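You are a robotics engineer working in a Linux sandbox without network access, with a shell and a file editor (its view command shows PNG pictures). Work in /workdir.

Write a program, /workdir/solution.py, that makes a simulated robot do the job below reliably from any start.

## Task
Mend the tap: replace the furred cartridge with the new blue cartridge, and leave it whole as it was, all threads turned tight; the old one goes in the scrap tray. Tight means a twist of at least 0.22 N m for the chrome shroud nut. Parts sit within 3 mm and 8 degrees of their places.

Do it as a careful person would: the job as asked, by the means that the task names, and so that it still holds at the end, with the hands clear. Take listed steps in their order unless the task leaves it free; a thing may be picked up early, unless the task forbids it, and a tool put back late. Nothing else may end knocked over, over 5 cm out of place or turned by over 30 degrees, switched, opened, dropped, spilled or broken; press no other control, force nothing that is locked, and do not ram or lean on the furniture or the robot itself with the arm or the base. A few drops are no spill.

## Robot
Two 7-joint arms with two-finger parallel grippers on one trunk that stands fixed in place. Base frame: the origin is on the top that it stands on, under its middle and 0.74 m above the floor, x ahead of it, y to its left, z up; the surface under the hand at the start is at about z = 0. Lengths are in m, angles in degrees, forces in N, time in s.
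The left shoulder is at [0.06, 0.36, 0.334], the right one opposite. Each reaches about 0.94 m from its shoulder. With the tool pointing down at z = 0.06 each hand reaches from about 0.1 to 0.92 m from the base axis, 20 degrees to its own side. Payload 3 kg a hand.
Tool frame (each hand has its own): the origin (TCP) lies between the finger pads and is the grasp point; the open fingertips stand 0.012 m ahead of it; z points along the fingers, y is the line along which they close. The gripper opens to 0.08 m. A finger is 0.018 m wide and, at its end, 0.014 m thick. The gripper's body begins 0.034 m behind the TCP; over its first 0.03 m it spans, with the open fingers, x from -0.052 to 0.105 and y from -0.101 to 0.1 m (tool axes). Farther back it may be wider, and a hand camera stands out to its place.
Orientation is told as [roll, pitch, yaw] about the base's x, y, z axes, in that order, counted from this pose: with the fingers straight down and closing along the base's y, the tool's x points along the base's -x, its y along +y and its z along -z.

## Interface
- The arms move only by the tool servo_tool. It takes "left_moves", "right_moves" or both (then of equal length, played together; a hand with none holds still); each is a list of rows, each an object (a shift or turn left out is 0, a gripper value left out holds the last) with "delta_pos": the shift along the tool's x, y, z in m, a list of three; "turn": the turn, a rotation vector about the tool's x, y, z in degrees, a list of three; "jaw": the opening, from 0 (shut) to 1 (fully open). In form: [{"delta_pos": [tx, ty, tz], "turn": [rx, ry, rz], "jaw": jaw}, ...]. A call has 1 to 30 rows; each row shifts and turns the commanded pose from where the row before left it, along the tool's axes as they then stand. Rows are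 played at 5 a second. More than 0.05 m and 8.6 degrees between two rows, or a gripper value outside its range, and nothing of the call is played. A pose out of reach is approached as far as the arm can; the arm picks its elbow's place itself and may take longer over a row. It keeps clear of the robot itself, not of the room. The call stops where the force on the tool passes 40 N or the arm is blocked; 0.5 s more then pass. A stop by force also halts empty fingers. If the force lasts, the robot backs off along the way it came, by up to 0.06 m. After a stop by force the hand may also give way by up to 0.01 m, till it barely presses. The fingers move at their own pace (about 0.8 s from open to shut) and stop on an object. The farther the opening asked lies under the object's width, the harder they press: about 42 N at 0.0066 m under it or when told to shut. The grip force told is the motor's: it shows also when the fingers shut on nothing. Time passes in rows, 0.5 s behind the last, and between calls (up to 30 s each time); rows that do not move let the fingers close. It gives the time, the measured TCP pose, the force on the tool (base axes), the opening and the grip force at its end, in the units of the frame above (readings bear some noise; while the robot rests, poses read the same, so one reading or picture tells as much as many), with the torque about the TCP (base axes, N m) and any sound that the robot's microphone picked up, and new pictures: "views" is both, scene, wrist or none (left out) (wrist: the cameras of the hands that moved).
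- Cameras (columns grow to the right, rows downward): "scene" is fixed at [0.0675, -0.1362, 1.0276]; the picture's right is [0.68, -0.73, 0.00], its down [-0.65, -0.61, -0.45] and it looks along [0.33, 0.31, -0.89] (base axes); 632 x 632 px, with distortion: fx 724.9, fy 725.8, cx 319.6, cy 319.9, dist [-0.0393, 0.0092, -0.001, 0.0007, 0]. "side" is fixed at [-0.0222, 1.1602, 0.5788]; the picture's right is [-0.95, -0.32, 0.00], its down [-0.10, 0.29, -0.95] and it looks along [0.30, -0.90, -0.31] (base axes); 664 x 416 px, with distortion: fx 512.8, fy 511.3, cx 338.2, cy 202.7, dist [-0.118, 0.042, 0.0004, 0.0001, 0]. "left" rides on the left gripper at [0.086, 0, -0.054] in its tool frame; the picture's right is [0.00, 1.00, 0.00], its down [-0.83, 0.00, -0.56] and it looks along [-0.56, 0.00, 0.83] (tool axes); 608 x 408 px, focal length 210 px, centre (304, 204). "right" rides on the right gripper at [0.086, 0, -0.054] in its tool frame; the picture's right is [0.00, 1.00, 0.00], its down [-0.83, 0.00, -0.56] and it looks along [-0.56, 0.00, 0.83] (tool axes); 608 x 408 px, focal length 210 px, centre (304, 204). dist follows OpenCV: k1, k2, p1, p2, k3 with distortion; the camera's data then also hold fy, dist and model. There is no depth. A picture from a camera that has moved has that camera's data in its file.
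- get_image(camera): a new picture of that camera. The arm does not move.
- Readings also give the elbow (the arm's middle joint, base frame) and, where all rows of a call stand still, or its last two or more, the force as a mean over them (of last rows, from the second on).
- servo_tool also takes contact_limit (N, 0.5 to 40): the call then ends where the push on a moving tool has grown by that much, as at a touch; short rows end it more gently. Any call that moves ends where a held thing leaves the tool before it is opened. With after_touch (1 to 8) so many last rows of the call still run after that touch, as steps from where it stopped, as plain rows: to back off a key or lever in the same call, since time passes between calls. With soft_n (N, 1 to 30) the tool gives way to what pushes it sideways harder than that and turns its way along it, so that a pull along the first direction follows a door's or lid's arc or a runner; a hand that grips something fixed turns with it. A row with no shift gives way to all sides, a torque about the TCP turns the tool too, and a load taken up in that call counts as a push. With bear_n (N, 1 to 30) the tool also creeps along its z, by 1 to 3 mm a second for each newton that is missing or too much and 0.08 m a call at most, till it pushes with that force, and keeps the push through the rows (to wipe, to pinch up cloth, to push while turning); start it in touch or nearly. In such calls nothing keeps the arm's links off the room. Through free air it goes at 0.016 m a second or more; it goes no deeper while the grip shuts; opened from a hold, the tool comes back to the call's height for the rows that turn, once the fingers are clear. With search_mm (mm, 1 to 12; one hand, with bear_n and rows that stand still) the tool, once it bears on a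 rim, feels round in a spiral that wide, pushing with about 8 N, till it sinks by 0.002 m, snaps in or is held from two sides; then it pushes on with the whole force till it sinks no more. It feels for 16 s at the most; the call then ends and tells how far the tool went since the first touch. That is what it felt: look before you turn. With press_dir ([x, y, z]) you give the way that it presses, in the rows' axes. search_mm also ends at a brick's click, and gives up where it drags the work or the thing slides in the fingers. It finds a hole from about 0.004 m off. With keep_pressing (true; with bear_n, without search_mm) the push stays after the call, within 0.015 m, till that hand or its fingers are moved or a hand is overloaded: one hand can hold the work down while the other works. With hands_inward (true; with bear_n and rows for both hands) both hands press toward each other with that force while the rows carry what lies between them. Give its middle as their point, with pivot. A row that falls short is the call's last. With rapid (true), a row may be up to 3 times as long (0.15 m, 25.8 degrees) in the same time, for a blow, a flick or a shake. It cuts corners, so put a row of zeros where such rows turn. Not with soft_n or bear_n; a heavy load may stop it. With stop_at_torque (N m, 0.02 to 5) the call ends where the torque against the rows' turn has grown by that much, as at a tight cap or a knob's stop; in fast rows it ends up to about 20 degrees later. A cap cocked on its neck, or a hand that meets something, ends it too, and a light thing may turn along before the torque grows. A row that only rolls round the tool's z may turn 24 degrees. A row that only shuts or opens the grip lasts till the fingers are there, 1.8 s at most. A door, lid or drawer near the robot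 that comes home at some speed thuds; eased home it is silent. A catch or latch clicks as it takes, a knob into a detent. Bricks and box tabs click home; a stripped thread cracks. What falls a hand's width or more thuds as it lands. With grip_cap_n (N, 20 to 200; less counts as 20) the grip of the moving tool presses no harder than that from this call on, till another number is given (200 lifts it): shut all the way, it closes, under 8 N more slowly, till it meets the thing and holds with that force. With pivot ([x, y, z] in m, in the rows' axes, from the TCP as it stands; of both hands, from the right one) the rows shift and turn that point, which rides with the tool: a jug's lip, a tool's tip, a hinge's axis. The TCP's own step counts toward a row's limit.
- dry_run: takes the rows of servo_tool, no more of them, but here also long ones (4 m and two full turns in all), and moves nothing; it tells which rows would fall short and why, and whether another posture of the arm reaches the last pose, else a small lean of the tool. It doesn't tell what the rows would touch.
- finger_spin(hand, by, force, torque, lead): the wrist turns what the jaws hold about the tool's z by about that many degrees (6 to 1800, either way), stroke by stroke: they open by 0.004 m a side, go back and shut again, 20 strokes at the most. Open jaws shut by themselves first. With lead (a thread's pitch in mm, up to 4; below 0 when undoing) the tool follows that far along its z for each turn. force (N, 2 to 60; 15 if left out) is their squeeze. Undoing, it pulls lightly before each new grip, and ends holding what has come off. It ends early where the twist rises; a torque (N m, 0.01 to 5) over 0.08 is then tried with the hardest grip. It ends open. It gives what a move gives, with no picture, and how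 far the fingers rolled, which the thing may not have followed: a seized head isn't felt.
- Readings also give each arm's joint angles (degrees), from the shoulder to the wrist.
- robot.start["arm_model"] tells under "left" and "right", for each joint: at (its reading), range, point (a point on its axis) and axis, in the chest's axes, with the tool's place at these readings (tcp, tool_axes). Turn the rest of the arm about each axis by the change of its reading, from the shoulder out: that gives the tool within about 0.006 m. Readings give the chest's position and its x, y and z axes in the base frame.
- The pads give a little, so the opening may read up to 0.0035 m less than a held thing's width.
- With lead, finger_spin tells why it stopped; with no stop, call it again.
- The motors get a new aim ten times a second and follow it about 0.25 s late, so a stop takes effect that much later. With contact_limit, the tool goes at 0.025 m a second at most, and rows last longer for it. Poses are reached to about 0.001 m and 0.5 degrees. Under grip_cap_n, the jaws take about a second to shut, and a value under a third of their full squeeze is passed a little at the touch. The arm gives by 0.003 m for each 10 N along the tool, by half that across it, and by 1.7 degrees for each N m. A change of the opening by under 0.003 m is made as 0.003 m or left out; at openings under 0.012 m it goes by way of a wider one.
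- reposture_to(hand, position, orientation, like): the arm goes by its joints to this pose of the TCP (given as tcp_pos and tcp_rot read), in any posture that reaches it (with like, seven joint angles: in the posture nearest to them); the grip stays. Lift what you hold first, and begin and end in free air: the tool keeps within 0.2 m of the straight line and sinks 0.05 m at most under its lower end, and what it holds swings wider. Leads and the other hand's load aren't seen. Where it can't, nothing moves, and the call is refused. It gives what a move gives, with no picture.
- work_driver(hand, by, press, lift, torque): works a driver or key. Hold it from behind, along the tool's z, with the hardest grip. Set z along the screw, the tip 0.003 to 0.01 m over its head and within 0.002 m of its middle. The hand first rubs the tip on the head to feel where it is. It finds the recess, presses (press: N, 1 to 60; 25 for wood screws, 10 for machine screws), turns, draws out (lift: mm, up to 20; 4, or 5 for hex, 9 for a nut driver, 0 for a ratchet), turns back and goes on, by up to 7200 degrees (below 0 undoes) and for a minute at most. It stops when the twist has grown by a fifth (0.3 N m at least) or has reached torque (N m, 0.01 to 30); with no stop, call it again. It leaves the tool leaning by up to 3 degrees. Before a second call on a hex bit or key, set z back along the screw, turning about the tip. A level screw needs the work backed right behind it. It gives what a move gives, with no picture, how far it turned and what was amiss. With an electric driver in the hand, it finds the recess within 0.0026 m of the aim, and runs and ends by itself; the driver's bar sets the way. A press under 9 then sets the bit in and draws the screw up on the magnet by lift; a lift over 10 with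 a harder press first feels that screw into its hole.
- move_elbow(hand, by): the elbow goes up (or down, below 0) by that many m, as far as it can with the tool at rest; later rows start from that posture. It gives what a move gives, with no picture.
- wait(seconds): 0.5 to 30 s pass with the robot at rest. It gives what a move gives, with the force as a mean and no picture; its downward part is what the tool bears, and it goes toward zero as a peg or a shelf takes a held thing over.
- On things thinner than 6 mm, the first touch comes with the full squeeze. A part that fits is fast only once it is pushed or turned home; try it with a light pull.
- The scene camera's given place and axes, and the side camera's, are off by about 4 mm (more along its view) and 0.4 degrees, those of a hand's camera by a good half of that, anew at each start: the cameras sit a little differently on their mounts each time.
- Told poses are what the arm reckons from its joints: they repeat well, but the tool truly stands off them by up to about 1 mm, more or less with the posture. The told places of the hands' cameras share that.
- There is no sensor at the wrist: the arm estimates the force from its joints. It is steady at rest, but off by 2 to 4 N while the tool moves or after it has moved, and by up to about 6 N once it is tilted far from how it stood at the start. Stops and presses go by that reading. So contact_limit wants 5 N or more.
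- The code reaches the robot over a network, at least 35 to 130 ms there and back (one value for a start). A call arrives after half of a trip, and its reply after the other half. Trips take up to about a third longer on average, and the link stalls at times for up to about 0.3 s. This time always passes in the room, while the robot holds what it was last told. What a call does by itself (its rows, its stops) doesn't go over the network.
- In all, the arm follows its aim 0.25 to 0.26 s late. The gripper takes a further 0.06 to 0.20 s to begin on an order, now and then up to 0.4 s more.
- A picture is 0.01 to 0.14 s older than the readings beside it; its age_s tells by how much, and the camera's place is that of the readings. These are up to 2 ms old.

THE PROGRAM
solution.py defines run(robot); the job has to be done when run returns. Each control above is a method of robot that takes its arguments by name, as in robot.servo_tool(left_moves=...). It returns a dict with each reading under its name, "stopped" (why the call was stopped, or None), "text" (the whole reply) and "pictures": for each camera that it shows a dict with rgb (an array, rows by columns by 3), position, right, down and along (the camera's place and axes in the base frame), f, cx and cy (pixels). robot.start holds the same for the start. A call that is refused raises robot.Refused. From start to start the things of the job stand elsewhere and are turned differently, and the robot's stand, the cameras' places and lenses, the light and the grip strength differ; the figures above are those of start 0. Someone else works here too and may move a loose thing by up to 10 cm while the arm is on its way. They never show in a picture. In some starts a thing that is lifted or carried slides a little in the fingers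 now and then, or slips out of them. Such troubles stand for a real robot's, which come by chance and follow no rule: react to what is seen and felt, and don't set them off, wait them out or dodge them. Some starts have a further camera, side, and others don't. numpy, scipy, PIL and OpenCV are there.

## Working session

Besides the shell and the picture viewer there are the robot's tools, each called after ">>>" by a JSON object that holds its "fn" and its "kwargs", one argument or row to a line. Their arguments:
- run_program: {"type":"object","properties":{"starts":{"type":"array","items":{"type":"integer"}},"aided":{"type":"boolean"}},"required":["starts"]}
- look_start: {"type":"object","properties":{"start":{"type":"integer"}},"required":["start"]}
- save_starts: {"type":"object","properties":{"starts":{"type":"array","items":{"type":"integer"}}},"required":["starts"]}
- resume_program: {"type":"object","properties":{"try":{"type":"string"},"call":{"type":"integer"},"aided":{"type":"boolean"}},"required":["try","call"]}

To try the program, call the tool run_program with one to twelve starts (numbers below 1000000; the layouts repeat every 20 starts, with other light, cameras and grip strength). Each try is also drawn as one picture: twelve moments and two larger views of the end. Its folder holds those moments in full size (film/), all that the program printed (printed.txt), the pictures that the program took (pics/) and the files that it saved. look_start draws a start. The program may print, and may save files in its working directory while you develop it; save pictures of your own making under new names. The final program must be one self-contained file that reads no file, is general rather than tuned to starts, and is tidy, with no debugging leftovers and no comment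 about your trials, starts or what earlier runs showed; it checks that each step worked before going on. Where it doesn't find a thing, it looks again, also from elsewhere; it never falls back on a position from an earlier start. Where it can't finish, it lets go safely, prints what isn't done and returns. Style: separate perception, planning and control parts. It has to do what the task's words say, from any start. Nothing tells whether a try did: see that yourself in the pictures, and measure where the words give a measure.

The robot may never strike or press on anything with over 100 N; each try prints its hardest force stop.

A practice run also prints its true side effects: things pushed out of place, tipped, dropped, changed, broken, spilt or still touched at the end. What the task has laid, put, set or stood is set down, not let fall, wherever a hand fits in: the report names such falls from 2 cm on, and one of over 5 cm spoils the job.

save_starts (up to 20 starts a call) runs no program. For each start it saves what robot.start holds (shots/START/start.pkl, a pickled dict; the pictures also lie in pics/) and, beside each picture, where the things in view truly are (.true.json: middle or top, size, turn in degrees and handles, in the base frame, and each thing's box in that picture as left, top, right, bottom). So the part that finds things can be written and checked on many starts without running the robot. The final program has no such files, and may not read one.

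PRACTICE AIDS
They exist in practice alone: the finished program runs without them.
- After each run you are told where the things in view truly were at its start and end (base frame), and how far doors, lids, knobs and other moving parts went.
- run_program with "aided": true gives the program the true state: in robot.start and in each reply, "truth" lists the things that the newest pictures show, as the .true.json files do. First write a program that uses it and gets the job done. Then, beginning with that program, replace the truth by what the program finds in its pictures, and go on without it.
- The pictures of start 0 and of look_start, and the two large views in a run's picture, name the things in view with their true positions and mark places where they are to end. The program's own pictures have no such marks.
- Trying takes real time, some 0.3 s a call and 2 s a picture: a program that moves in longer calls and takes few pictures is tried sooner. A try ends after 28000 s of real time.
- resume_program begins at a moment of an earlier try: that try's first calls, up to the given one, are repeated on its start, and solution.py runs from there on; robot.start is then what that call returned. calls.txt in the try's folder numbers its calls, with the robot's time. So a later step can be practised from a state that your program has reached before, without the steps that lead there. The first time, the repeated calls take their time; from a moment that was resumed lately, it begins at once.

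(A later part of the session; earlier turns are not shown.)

View /workdir/v/m0.png

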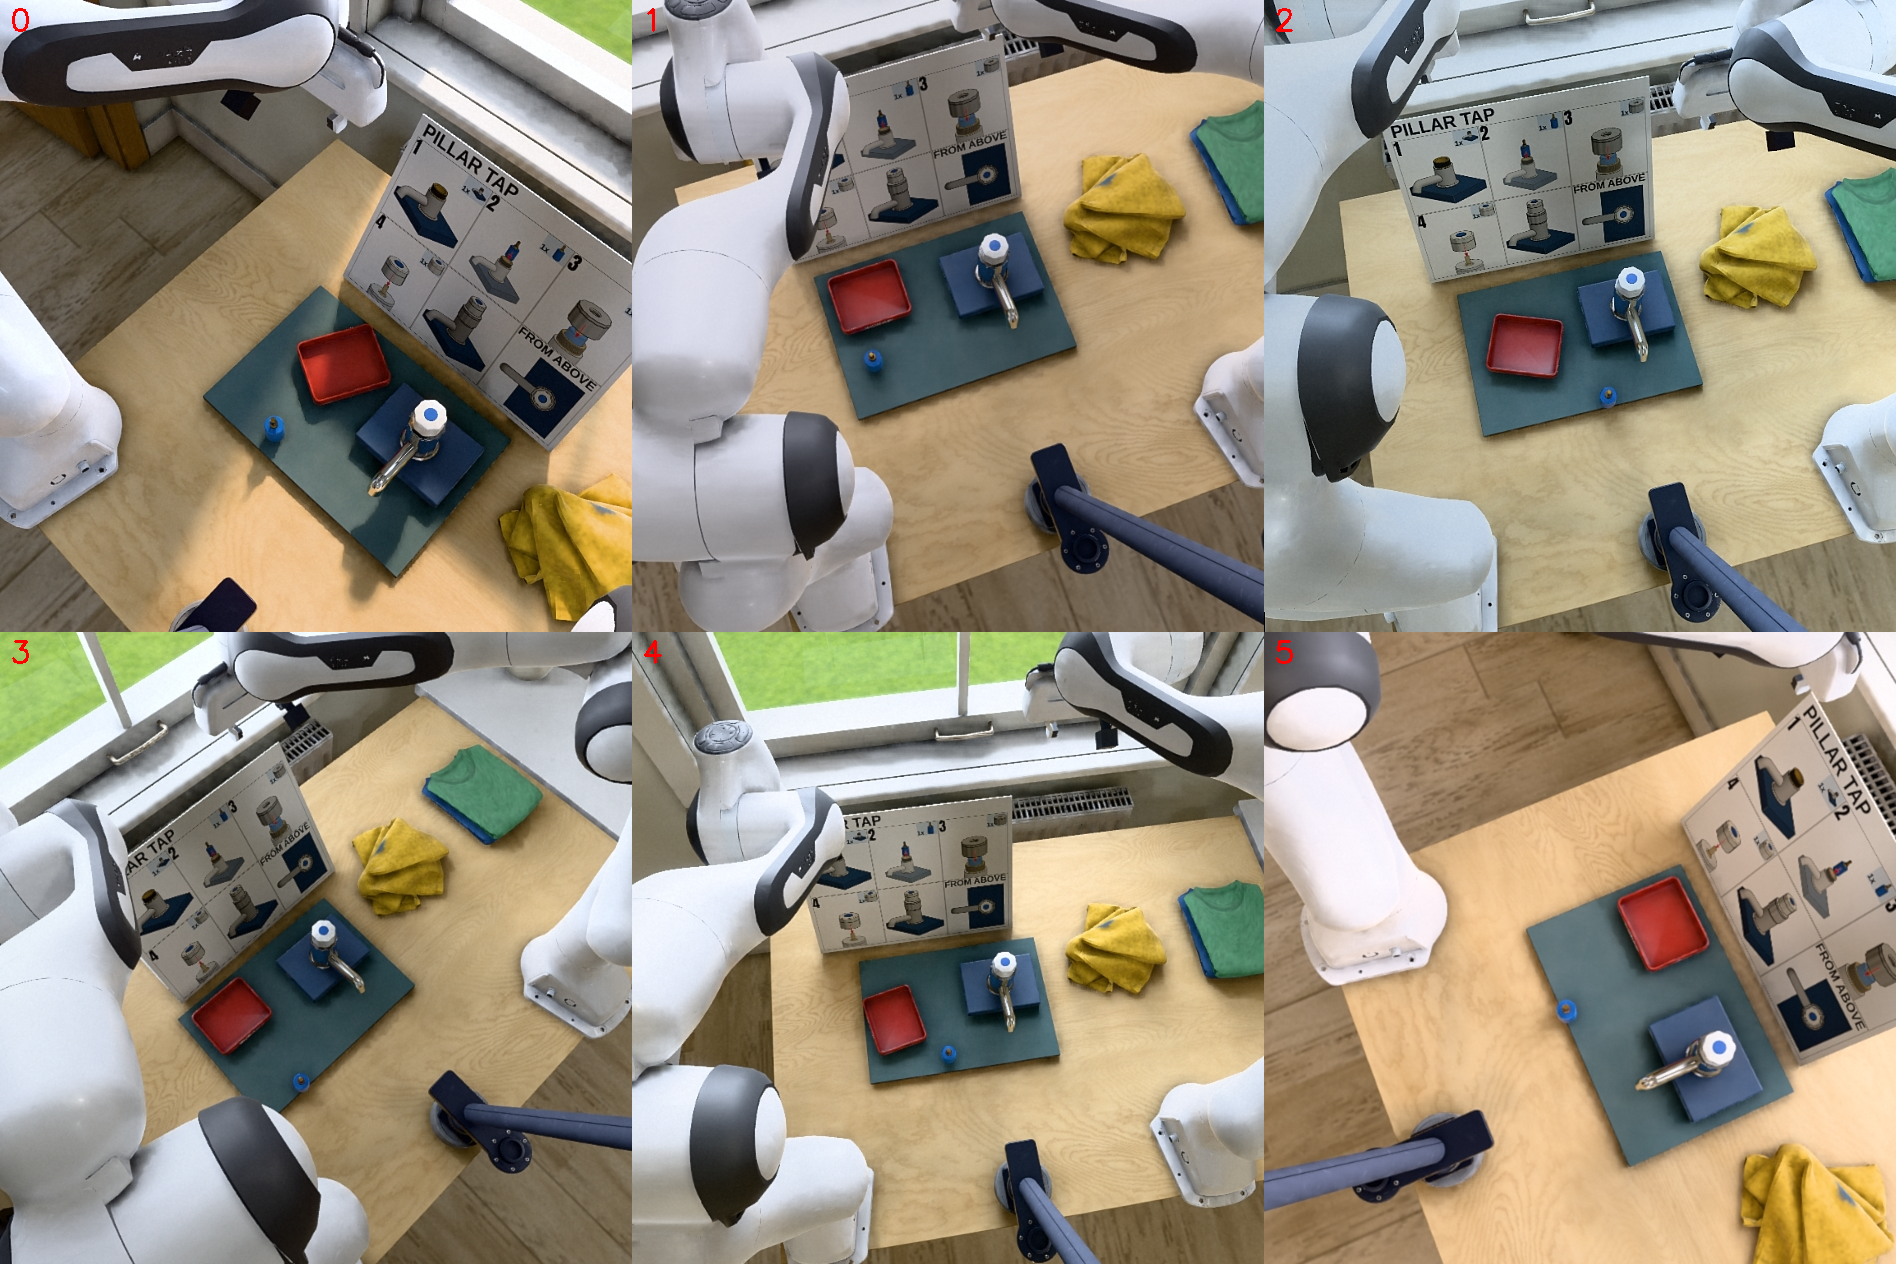

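View /workdir/v/m1.png

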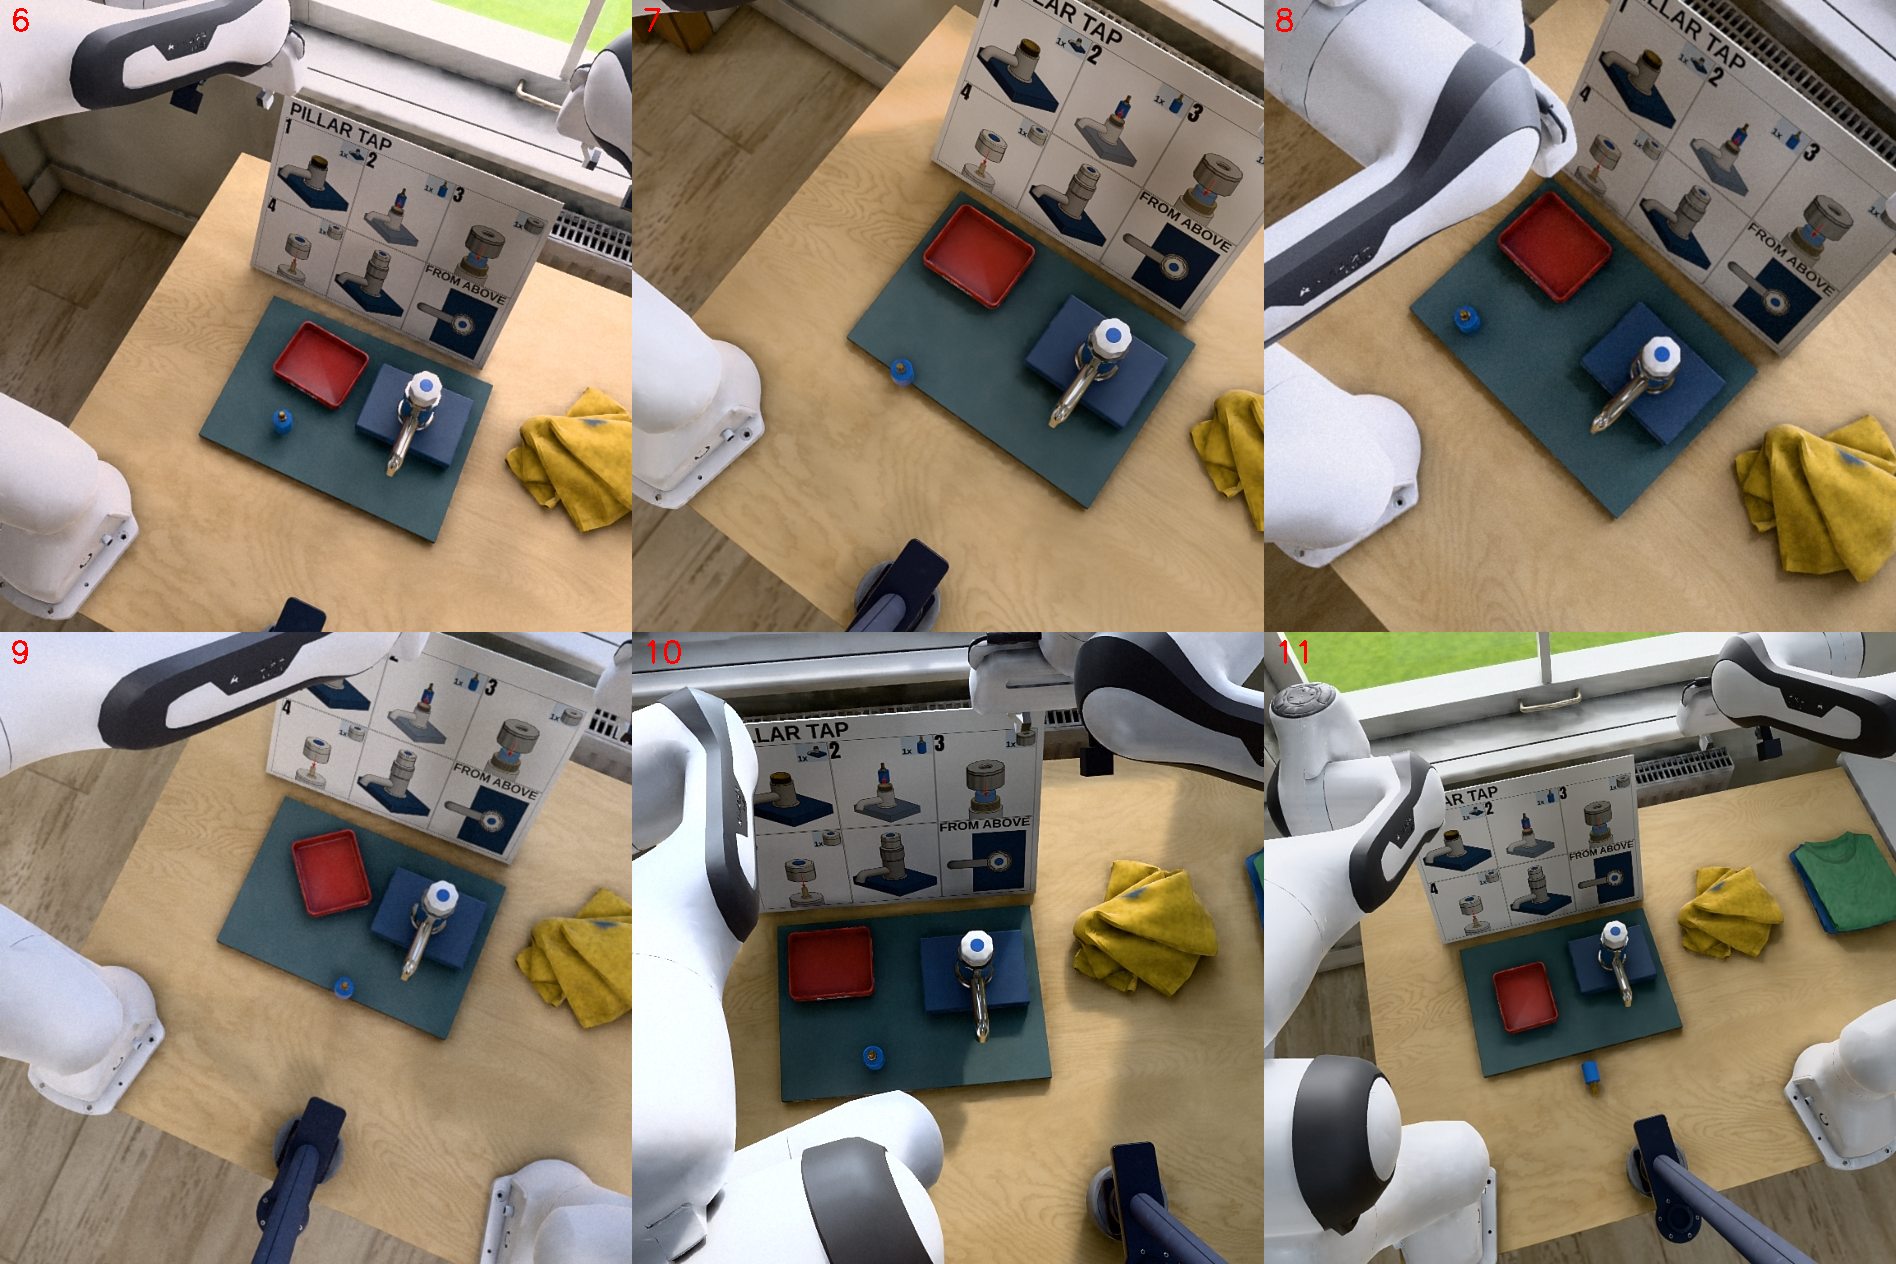

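View /workdir/v/m2.png

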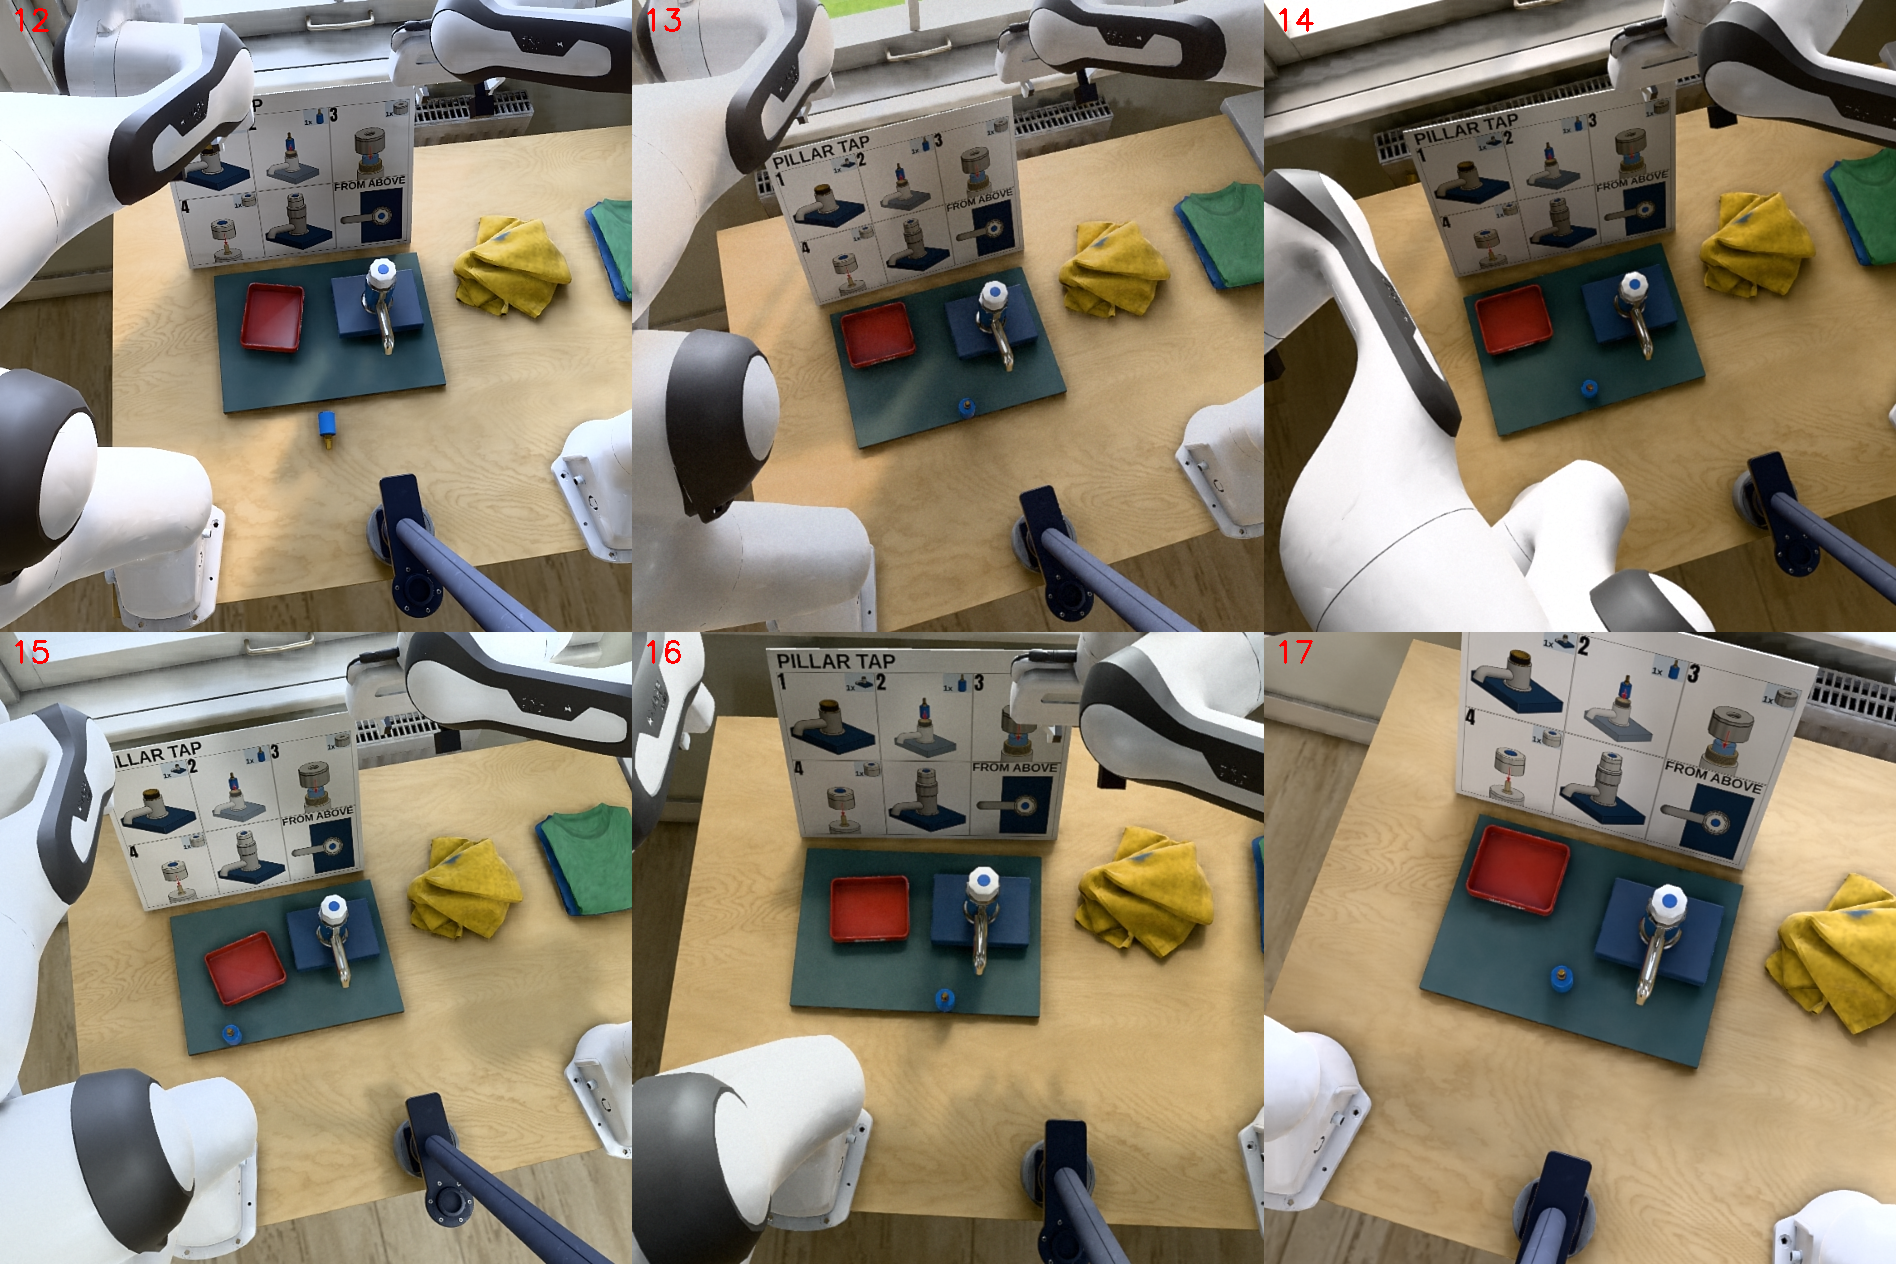

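```bash
cd /workdir; python3 -c "
import pickle,json,numpy as np,cv2
for s in range(20):
    T={}
    for c in ['scene','left','right','side']:
        t=json.load(open(f'shots/{s}/pics/000_{c}.true.json'))
        for x in t['things']: T.setdefault(x['name'],x)
    print('--',s)
    for n,x in T.items():
        if 'window' in n or n=='scrap': continue
        print('  ',n,x.get('centre'),x.get('size'),x.get('yaw'),x.get('foot_top_z'))
"
```

```text
-- 0
   blue cartridge [0.259, 0.135, 0.042] [0.028, 0.028, 0.06] -175.0 [0.012, 0.072]
   chrome shroud nut [0.385, -0.03, 0.104] [0.05, 0.05, 0.029] -90.0 [0.09, 0.119]
   white tap head [0.385, -0.03, 0.137] [0.042, 0.042, 0.029] -90.0 [0.122, 0.151]
   pillar tap leaflet [0.613, 0.029, 0.133] [0.42, 0.193, 0.265] -92.0 [0.0, 0.265]
   yellow t-shirt [0.437, -0.295, 0.022] None None None
   scrap tray [0.403, 0.132, 0.023] [0.12, 0.1, 0.022] 150.0 [0.012, 0.034]
-- 1
   blue cartridge [0.305, 0.202, 0.042] [0.028, 0.028, 0.06] -149.0 [0.012, 0.072]
   chrome shroud nut [0.385, -0.03, 0.104] [0.05, 0.05, 0.029] -90.0 [0.09, 0.119]
   white tap head [0.385, -0.03, 0.137] [0.042, 0.042, 0.029] -90.0 [0.122, 0.151]
   pillar tap leaflet [0.614, 0.073, 0.133] [0.42, 0.193, 0.265] -91.0 [0.0, 0.265]
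   scrap tray [0.415, 0.175, 0.023] [0.12, 0.1, 0.022] -90.0 [0.012, 0.034]
   yellow t-shirt [0.437, -0.295, 0.022] None None None
   pillar tap body [0.357, -0.03, 0.057] [0.15, 0.166, 0.09] -90.0 [0.012, 0.102]
-- 2
   blue cartridge [0.236, 0.041, 0.042] [0.028, 0.028, 0.06] 125.0 [0.012, 0.072]
   chrome shroud nut [0.385, -0.03, 0.104] [0.05, 0.05, 0.029] -90.0 [0.09, 0.119]
   white tap head [0.385, -0.03, 0.137] [0.042, 0.042, 0.029] -90.0 [0.122, 0.151]
   pillar tap leaflet [0.614, 0.086, 0.133] [0.42, 0.193, 0.265] -91.0 [0.0, 0.265]
   yellow t-shirt [0.437, -0.295, 0.022] None None None
   pillar tap body [0.357, -0.03, 0.057] [0.15, 0.166, 0.09] -90.0 [0.012, 0.102]
-- 3
   blue cartridge [0.234, 0.164, 0.042] [0.028, 0.028, 0.06] 159.0 [0.012, 0.072]
   chrome shroud nut [0.385, -0.03, 0.104] [0.05, 0.05, 0.029] -90.0 [0.09, 0.119]
   white tap head [0.385, -0.03, 0.137] [0.042, 0.042, 0.029] -90.0 [0.122, 0.151]
   pillar tap leaflet [0.608, 0.023, 0.133] [0.42, 0.193, 0.265] -88.0 [0.0, 0.265]
   scrap tray [0.415, 0.175, 0.023] [0.12, 0.1, 0.022] -90.0 [0.012, 0.034]
   yellow t-shirt [0.437, -0.295, 0.022] None None None
   pillar tap body [0.357, -0.03, 0.057] [0.15, 0.166, 0.09] -90.0 [0.012, 0.102]
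-- 4
   blue cartridge [0.255, 0.096, 0.042] [0.028, 0.028, 0.06] 136.0 [0.012, 0.072]
   chrome shroud nut [0.385, -0.03, 0.104] [0.05, 0.05, 0.029] -90.0 [0.09, 0.119]
   white tap head [0.385, -0.03, 0.137] [0.042, 0.042, 0.029] -90.0 [0.122, 0.151]
   pillar tap leaflet [0.613, 0.124, 0.133] [0.42, 0.193, 0.265] -90.0 [0.0, 0.265]
   scrap tray [0.343, 0.193, 0.023] [0.12, 0.1, 0.022] -168.0 [0.012, 0.034]
   tap parts board [0.355, 0.065, 0.006] [0.38, 0.26, 0.012] -90.0 [0.0, 0.012]
-- 5
   blue cartridge [0.231, 0.11, 0.042] [0.028, 0.028, 0.06] -49.0 [0.012, 0.072]
   chrome shroud nut [0.385, -0.03, 0.104] [0.05, 0.05, 0.029] -90.0 [0.09, 0.119]
   white tap head [0.385, -0.03, 0.137] [0.042, 0.042, 0.029] -90.0 [0.122, 0.151]
   pillar tap leaflet [0.609, 0.112, 0.133] [0.42, 0.193, 0.265] -91.0 [0.0, 0.265]
   yellow t-shirt [0.437, -0.295, 0.022] None None None
   scrap tray [0.415, 0.175, 0.023] [0.12, 0.1, 0.022] -90.0 [0.012, 0.034]
-- 6
   blue cartridge [0.291, 0.144, 0.042] [0.028, 0.028, 0.06] -144.0 [0.012, 0.072]
   chrome shroud nut [0.385, -0.03, 0.104] [0.05, 0.05, 0.029] -90.0 [0.09, 0.119]
   white tap head [0.385, -0.03, 0.137] [0.042, 0.042, 0.029] -90.0 [0.122, 0.151]
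   pillar tap leaflet [0.608, 0.105, 0.133] [0.42, 0.193, 0.265] -92.0 [0.0, 0.265]
   scrap tray [0.4, 0.131, 0.023] [0.12, 0.1, 0.022] -98.0 [0.012, 0.034]
   yellow t-shirt [0.437, -0.295, 0.022] None None None
-- 7
   blue cartridge [0.227, 0.162, 0.042] [0.028, 0.028, 0.06] 89.0 [0.012, 0.072]
   chrome shroud nut [0.385, -0.03, 0.104] [0.05, 0.05, 0.029] -90.0 [0.09, 0.119]
   white tap head [0.385, -0.03, 0.137] [0.042, 0.042, 0.029] -90.0 [0.122, 0.151]
   pillar tap leaflet [0.6, 0.11, 0.133] [0.42, 0.193, 0.265] -89.0 [0.0, 0.265]
   pillar tap body [0.357, -0.03, 0.057] [0.15, 0.166, 0.09] -90.0 [0.012, 0.102]
   scrap tray [0.415, 0.175, 0.023] [0.12, 0.1, 0.022] -90.0 [0.012, 0.034]
   yellow t-shirt [0.437, -0.295, 0.022] None None None
-- 8
   blue cartridge [0.267, 0.383, 0.042] [0.028, 0.028, 0.06] -9.0 [0.012, 0.072]
   chrome shroud nut [0.385, 0.17, 0.104] [0.05, 0.05, 0.029] -90.0 [0.09, 0.119]
   white tap head [0.385, 0.17, 0.137] [0.042, 0.042, 0.029] -90.0 [0.122, 0.151]
   scrap tray [0.415, 0.375, 0.023] [0.12, 0.1, 0.022] -90.0 [0.012, 0.034]
   pillar tap leaflet [0.608, 0.277, 0.133] [0.42, 0.193, 0.265] -87.0 [0.0, 0.265]
   yellow t-shirt [0.437, -0.095, 0.022] None None None
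   tap parts board [0.355, 0.265, 0.006] [0.38, 0.26, 0.012] -90.0 [0.0, 0.012]
   pillar tap body [0.357, 0.17, 0.057] [0.15, 0.166, 0.09] -90.0 [0.012, 0.102]
-- 9
   blue cartridge [0.233, 0.045, 0.042] [0.028, 0.028, 0.06] 122.0 [0.012, 0.072]
   chrome shroud nut [0.385, -0.03, 0.104] [0.05, 0.05, 0.029] -90.0 [0.09, 0.119]
   white tap head [0.385, -0.03, 0.137] [0.042, 0.042, 0.029] -90.0 [0.122, 0.151]
   pillar tap leaflet [0.614, 0.095, 0.133] [0.42, 0.193, 0.265] -88.0 [0.0, 0.265]
   yellow t-shirt [0.437, -0.295, 0.022] None None None
   scrap tray [0.391, 0.134, 0.023] [0.12, 0.1, 0.022] -142.0 [0.012, 0.034]
   pillar tap body [0.357, -0.03, 0.057] [0.15, 0.166, 0.09] -90.0 [0.012, 0.102]
   tap parts board [0.355, 0.065, 0.006] [0.38, 0.26, 0.012] -90.0 [0.0, 0.012]
-- 10
   blue cartridge [0.222, 0.321, 0.042] [0.028, 0.028, 0.06] -162.0 [0.012, 0.072]
   chrome shroud nut [0.335, 0.17, 0.104] [0.05, 0.05, 0.029] -90.0 [0.09, 0.119]
   white tap head [0.335, 0.17, 0.137] [0.042, 0.042, 0.029] -90.0 [0.122, 0.151]
   scrap tray [0.365, 0.375, 0.023] [0.12, 0.1, 0.022] -90.0 [0.012, 0.034]
   pillar tap leaflet [0.554, 0.272, 0.133] [0.42, 0.193, 0.265] -91.0 [0.0, 0.265]
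   pillar tap body [0.307, 0.17, 0.057] [0.15, 0.166, 0.09] -90.0 [0.012, 0.102]
   tap parts board [0.305, 0.265, 0.006] [0.38, 0.26, 0.012] -90.0 [0.0, 0.012]
   yellow t-shirt [0.387, -0.095, 0.022] None None None
-- 11
   blue cartridge [0.173, 0.065, 0.014] [0.028, 0.028, 0.06] -91.0 [-0.006, 0.033]
   chrome shroud nut [0.385, -0.03, 0.104] [0.05, 0.05, 0.029] -90.0 [0.09, 0.119]
   white tap head [0.385, -0.03, 0.137] [0.042, 0.042, 0.029] -90.0 [0.122, 0.151]
   pillar tap leaflet [0.604, 0.076, 0.133] [0.42, 0.193, 0.265] -90.0 [0.0, 0.265]
   yellow t-shirt [0.437, -0.295, 0.022] None None None
   scrap tray [0.351, 0.149, 0.023] [0.12, 0.1, 0.022] -178.0 [0.012, 0.034]
   tap parts board [0.355, 0.065, 0.006] [0.38, 0.26, 0.012] -90.0 [0.0, 0.012]
   pillar tap body [0.357, -0.03, 0.057] [0.15, 0.166, 0.09] -90.0 [0.012, 0.102]
-- 12
   blue cartridge [0.171, 0.087, 0.014] [0.028, 0.028, 0.06] -94.0 [-0.003, 0.03]
   chrome shroud nut [0.385, -0.03, 0.104] [0.05, 0.05, 0.029] -90.0 [0.09, 0.119]
   white tap head [0.385, -0.03, 0.137] [0.042, 0.042, 0.029] -90.0 [0.122, 0.151]
   pillar tap leaflet [0.605, 0.09, 0.133] [0.42, 0.193, 0.265] -90.0 [0.0, 0.265]
   yellow t-shirt [0.437, -0.295, 0.022] None None None
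   scrap tray [0.382, 0.155, 0.023] [0.12, 0.1, 0.022] -13.0 [0.012, 0.034]
   pillar tap body [0.357, -0.03, 0.057] [0.15, 0.166, 0.09] -90.0 [0.012, 0.102]
   tap parts board [0.355, 0.065, 0.006] [0.38, 0.26, 0.012] -90.0 [0.0, 0.012]
-- 13
   blue cartridge [0.238, 0.058, 0.042] [0.028, 0.028, 0.06] -165.0 [0.012, 0.072]
   chrome shroud nut [0.385, -0.03, 0.104] [0.05, 0.05, 0.029] -90.0 [0.09, 0.119]
   white tap head [0.385, -0.03, 0.137] [0.042, 0.042, 0.029] -90.0 [0.122, 0.151]
   pillar tap leaflet [0.613, 0.068, 0.133] [0.42, 0.193, 0.265] -89.0 [0.0, 0.265]
   yellow t-shirt [0.437, -0.295, 0.022] None None None
   pillar tap body [0.357, -0.03, 0.057] [0.15, 0.166, 0.09] -90.0 [0.012, 0.102]
   scrap tray [0.415, 0.175, 0.023] [0.12, 0.1, 0.022] -90.0 [0.012, 0.034]
-- 14
   blue cartridge [0.258, 0.231, 0.042] [0.028, 0.028, 0.06] -99.0 [0.012, 0.072]
   chrome shroud nut [0.385, 0.12, 0.104] [0.05, 0.05, 0.029] -90.0 [0.09, 0.119]
   white tap head [0.385, 0.12, 0.137] [0.042, 0.042, 0.029] -90.0 [0.122, 0.151]
   pillar tap leaflet [0.61, 0.195, 0.133] [0.42, 0.193, 0.265] -93.0 [0.0, 0.265]
   pillar tap body [0.357, 0.12, 0.057] [0.15, 0.166, 0.09] -90.0 [0.012, 0.102]
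   yellow t-shirt [0.437, -0.145, 0.022] None None None
-- 15
   blue cartridge [0.24, 0.274, 0.042] [0.028, 0.028, 0.06] 103.0 [0.012, 0.072]
   chrome shroud nut [0.385, 0.07, 0.104] [0.05, 0.05, 0.029] -90.0 [0.09, 0.119]
   white tap head [0.385, 0.07, 0.137] [0.042, 0.042, 0.029] -90.0 [0.122, 0.151]
   pillar tap leaflet [0.605, 0.19, 0.133] [0.42, 0.193, 0.265] -90.0 [0.0, 0.265]
   yellow t-shirt [0.437, -0.195, 0.022] None None None
   pillar tap body [0.357, 0.07, 0.057] [0.15, 0.166, 0.09] -90.0 [0.012, 0.102]
   scrap tray [0.354, 0.233, 0.023] [0.12, 0.1, 0.022] 103.0 [0.012, 0.034]
-- 16
   blue cartridge [0.24, 0.168, 0.042] [0.028, 0.028, 0.06] -143.0 [0.012, 0.072]
   chrome shroud nut [0.385, 0.12, 0.104] [0.05, 0.05, 0.029] -90.0 [0.09, 0.119]
   white tap head [0.385, 0.12, 0.137] [0.042, 0.042, 0.029] -90.0 [0.122, 0.151]
   pillar tap body [0.357, 0.12, 0.057] [0.15, 0.166, 0.09] -90.0 [0.012, 0.102]
   pillar tap leaflet [0.608, 0.212, 0.133] [0.42, 0.193, 0.265] -88.0 [0.0, 0.265]
   yellow t-shirt [0.437, -0.145, 0.022] None None None
   tap parts board [0.355, 0.215, 0.006] [0.38, 0.26, 0.012] -90.0 [0.0, 0.012]
   scrap tray [0.38, 0.292, 0.023] [0.12, 0.1, 0.022] -85.0 [0.012, 0.034]
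-- 17
   blue cartridge [0.285, 0.075, 0.042] [0.028, 0.028, 0.06] -4.0 [0.012, 0.072]
   chrome shroud nut [0.385, -0.03, 0.104] [0.05, 0.05, 0.029] -90.0 [0.09, 0.119]
   white tap head [0.385, -0.03, 0.137] [0.042, 0.042, 0.029] -90.0 [0.122, 0.151]
   yellow t-shirt [0.437, -0.295, 0.022] None None None
   pillar tap leaflet [0.605, 0.09, 0.133] [0.42, 0.193, 0.265] -90.0 [0.0, 0.265]
   scrap tray [0.415, 0.175, 0.023] [0.12, 0.1, 0.022] -90.0 [0.012, 0.034]
   folded green t-shirt [0.435, -0.56, 0.031] [0.189, 0.229, 0.021] -89.0 [0.021, 0.042]
   pillar tap body [0.357, -0.03, 0.057] [0.15, 0.166, 0.09] -90.0 [0.012, 0.102]
   folded blue t-shirt [0.445, -0.555, 0.01] [0.189, 0.229, 0.021] -91.0 [-0.002, 0.022]
-- 18
   blue cartridge [0.186, 0.09, 0.014] [0.028, 0.028, 0.06] -87.0 [-0.006, 0.033]
   chrome shroud nut [0.385, -0.03, 0.104] [0.05, 0.05, 0.029] -90.0 [0.09, 0.119]
   white tap head [0.385, -0.03, 0.137] [0.042, 0.042, 0.029] -90.0 [0.122, 0.151]
   pillar tap leaflet [0.613, 0.099, 0.133] [0.42, 0.193, 0.265] -92.0 [0.0, 0.265]
   scrap tray [0.393, 0.141, 0.023] [0.12, 0.1, 0.022] -138.0 [0.012, 0.034]
   pillar tap body [0.357, -0.03, 0.057] [0.15, 0.166, 0.09] -90.0 [0.012, 0.102]
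   yellow t-shirt [0.437, -0.295, 0.022] None None None
-- 19
   blue cartridge [0.182, 0.223, 0.042] [0.028, 0.028, 0.06] -3.0 [0.012, 0.072]
   chrome shroud nut [0.335, 0.12, 0.104] [0.05, 0.05, 0.029] -90.0 [0.09, 0.119]
   white tap head [0.335, 0.12, 0.137] [0.042, 0.042, 0.029] -90.0 [0.122, 0.151]
   pillar tap leaflet [0.563, 0.234, 0.133] [0.42, 0.193, 0.265] -87.0 [0.0, 0.265]
   pillar tap body [0.307, 0.12, 0.057] [0.15, 0.166, 0.09] -90.0 [0.012, 0.102]
   yellow t-shirt [0.387, -0.145, 0.022] None None None
   scrap tray [0.365, 0.325, 0.023] [0.12, 0.1, 0.022] -90.0 [0.012, 0.034]
   tap parts board [0.305, 0.215, 0.006] [0.38, 0.26, 0.012] -90.0 [0.0, 0.012]
```

```bash
cd /workdir; python3 -c "
import pickle,json,numpy as np,cv2
d=pickle.load(open('shots/17/start.pkl','rb'))
im=d['pictures']['scene']['rgb'][:,:,::-1]
a=cv2.resize(im[0:240,180:560],None,fx=4,fy=4,interpolation=cv2.INTER_CUBIC)
b=cv2.resize(im[230:400,180:560],None,fx=4,fy=4,interpolation=cv2.INTER_CUBIC)
cv2.imwrite('v/a.png',np.vstack([a,b]))
"; cat shots/11/pics/000_scene.true.json | head -c 600
```

```text
{"time_s": 0.0, "things": [{"name": "blue cartridge", "centre": [0.173, 0.065, 0.014], "size": [0.028, 0.028, 0.06], "yaw": -91.0, "tilt": 90, "foot_top_z": [-0.006, 0.033], "box": [317, 429, 336, 464]}, {"name": "chrome shroud nut", "centre": [0.385, -0.03, 0.104], "size": [0.05, 0.05, 0.029], "yaw": -90.0, "tilt": 0, "foot_top_z": [0.09, 0.119], "box": [336, 300, 365, 326]}, {"name": "white tap head", "centre": [0.385, -0.03, 0.137], "size": [0.042, 0.042, 0.029], "yaw": -90.0, "tilt": 0, "foot_top_z": [0.122, 0.151], "box": [339, 289, 364, 317]}, {"name": "scrap", "top": [0.351, 0.149, 0.01
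```

View /workdir/v/a.png

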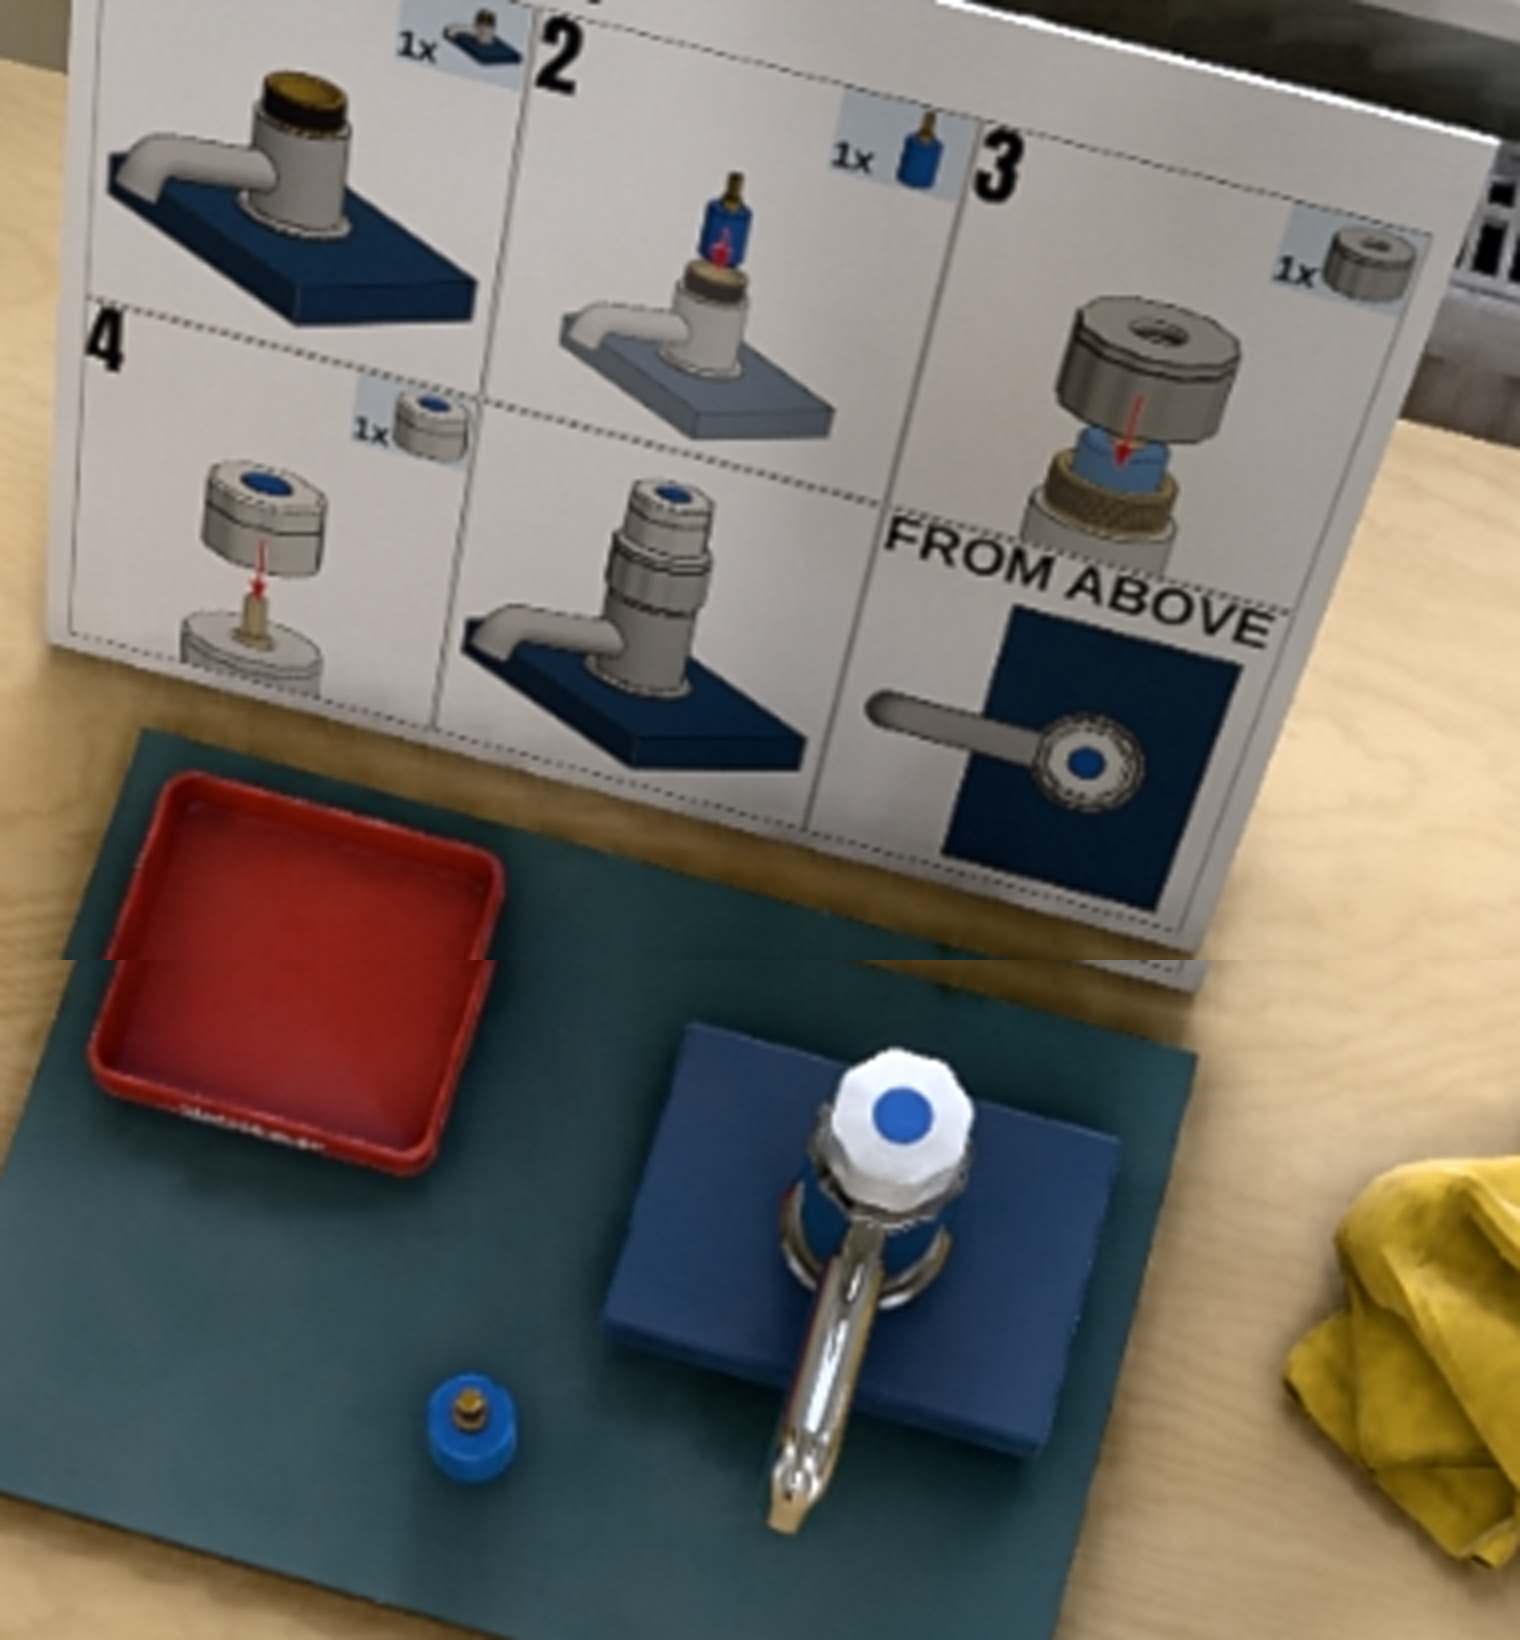

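```bash
mkdir -p /workdir/dev; cd /workdir/dev; cat > lib0.py <<'EOF'
import numpy as np, cv2, pickle
from scipy.spatial.transform import Rotation as Rot
R0=np.diag([-1.,1.,-1.])
def rpy2R(r): return Rot.from_euler('xyz',r,degrees=True).as_matrix()@R0
def R2rpy(R): return Rot.from_matrix(R@R0.T).as_euler('xyz',degrees=True)
def down(yaw): return rpy2R([0,0,yaw])
class H:
    def __init__(s,robot,side):
        s.r=robot; s.side=side; s.last=robot.start
    def g(s,k): return np.array(s.last[s.side+'_'+k])
    @property
    def pos(s): return s.g('tcp_pos')
    @property
    def R(s): return rpy2R(s.g('tcp_rot'))
    def show(s,tag=''):
        l=s.last
        extra=[x for x in l['text'].split('\n') if not x.startswith(('left_','right_','chest','t:'))]
        print(tag,'t',l['t'],'p',s.pos,'r',s.g('tcp_rot'),'F',s.g('contact_force'),'T',s.g('wrist_torque'),'w',s.g('width'),'g',s.g('gripper_force'),'q',s.g('joint angles'),'|',extra,flush=True)
    def rows(s,p,R=None,step=0.04,turn=8.0,jaw=None):
        p0,Ra=s.pos,s.R
        if R is None: R=Ra
        p=np.array(p,float)
        rv=Rot.from_matrix(Ra.T@R).as_rotvec()
        n=max(1,int(np.ceil(np.linalg.norm(p-p0)/step-1e-6)),int(np.ceil(np.degrees(np.linalg.norm(rv))/turn-1e-6)))
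        out=[];Rc=Ra
        for i in range(n):
            row={'delta_pos':[float(x) for x in Rc.T@(p-p0)/n],'turn':[float(x) for x in np.degrees(rv)/n]}
            if jaw is not None: row['jaw']=jaw
            out.append(row); Rc=Rc@Rot.from_rotvec(rv/n).as_matrix()
        return out
    def servo(s,rows,tag='',**kw):
        s.last=s.r.servo_tool(**{s.side+'_moves':rows},**kw); s.show(tag); return s.last
    def move(s,p,R=None,step=0.04,turn=8.0,jaw=None,tag='move',**kw):
        rows=s.rows(p,R,step,turn,jaw)
        while rows:
            k=dict(kw)
            if len(rows)>30: k.pop('views',None)
            s.servo(rows[:30],tag,**k); rows=rows[30:]
            if s.last['stopped']: break
        return s.last
    def jaw(s,w,**kw): return s.servo([{'jaw':w/0.08}],'jaw',**kw)
    def call(s,name,**kw):
        s.last=getattr(s.r,name)(**kw); s.show(name); return s.last
    def pic(s,cam=None):
        r=s.r.get_image(camera=cam or s.side); s.picr=r
        return r['pictures'][cam or s.side]
def truth(r,name):
    t=r.get('truth')
    if isinstance(t,dict): t=t.get('things',t)
    for x in t or []:
        if x['name']==name: return x
def ptruth(r):
    t=r.get('truth')
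    if isinstance(t,dict): t=t.get('things',t)
    for x in t or []:
        if any(k in x['name'] for k in ('cartridge','nut','head','body')): print('    ',{k:v for k,v in x.items() if k!='box'})
EOF
cat > e1.py <<'EOF'
def run(robot):
    h=H(robot,'left')
    print(type(robot.start.get('truth'))); ptruth(robot.start)
    c=np.array(truth(robot.start,'white tap head')['centre'])
    b=np.array(truth(robot.start,'blue cartridge')['centre'])
    h.move([b[0],b[1],0.25],down(0),views='wrist')
    h.move([b[0],b[1],0.10],down(0),views='wrist')
    h.move([b[0],b[1],0.06],down(0),views='wrist')
    h.move([b[0],b[1],0.22],down(0))
    h.move([c[0],c[1],0.22],down(0),views='wrist')
    h.move([c[0],c[1],0.17],down(0),views='wrist')
    h.move([c[0],c[1],0.137],down(0),views='wrist',step=0.01)
    h.jaw(0,views='wrist')
    h.call('wait',seconds=0.5)
    for i in range(8):
        h.servo([{'delta_pos':[0,0,-0.002]}],'pull')
    h.move([c[0],c[1],0.19],down(0),views='both',step=0.01); ptruth(h.last)
EOF
cat lib0.py e1.py > ../solution.py
```

```text
(no output)
```

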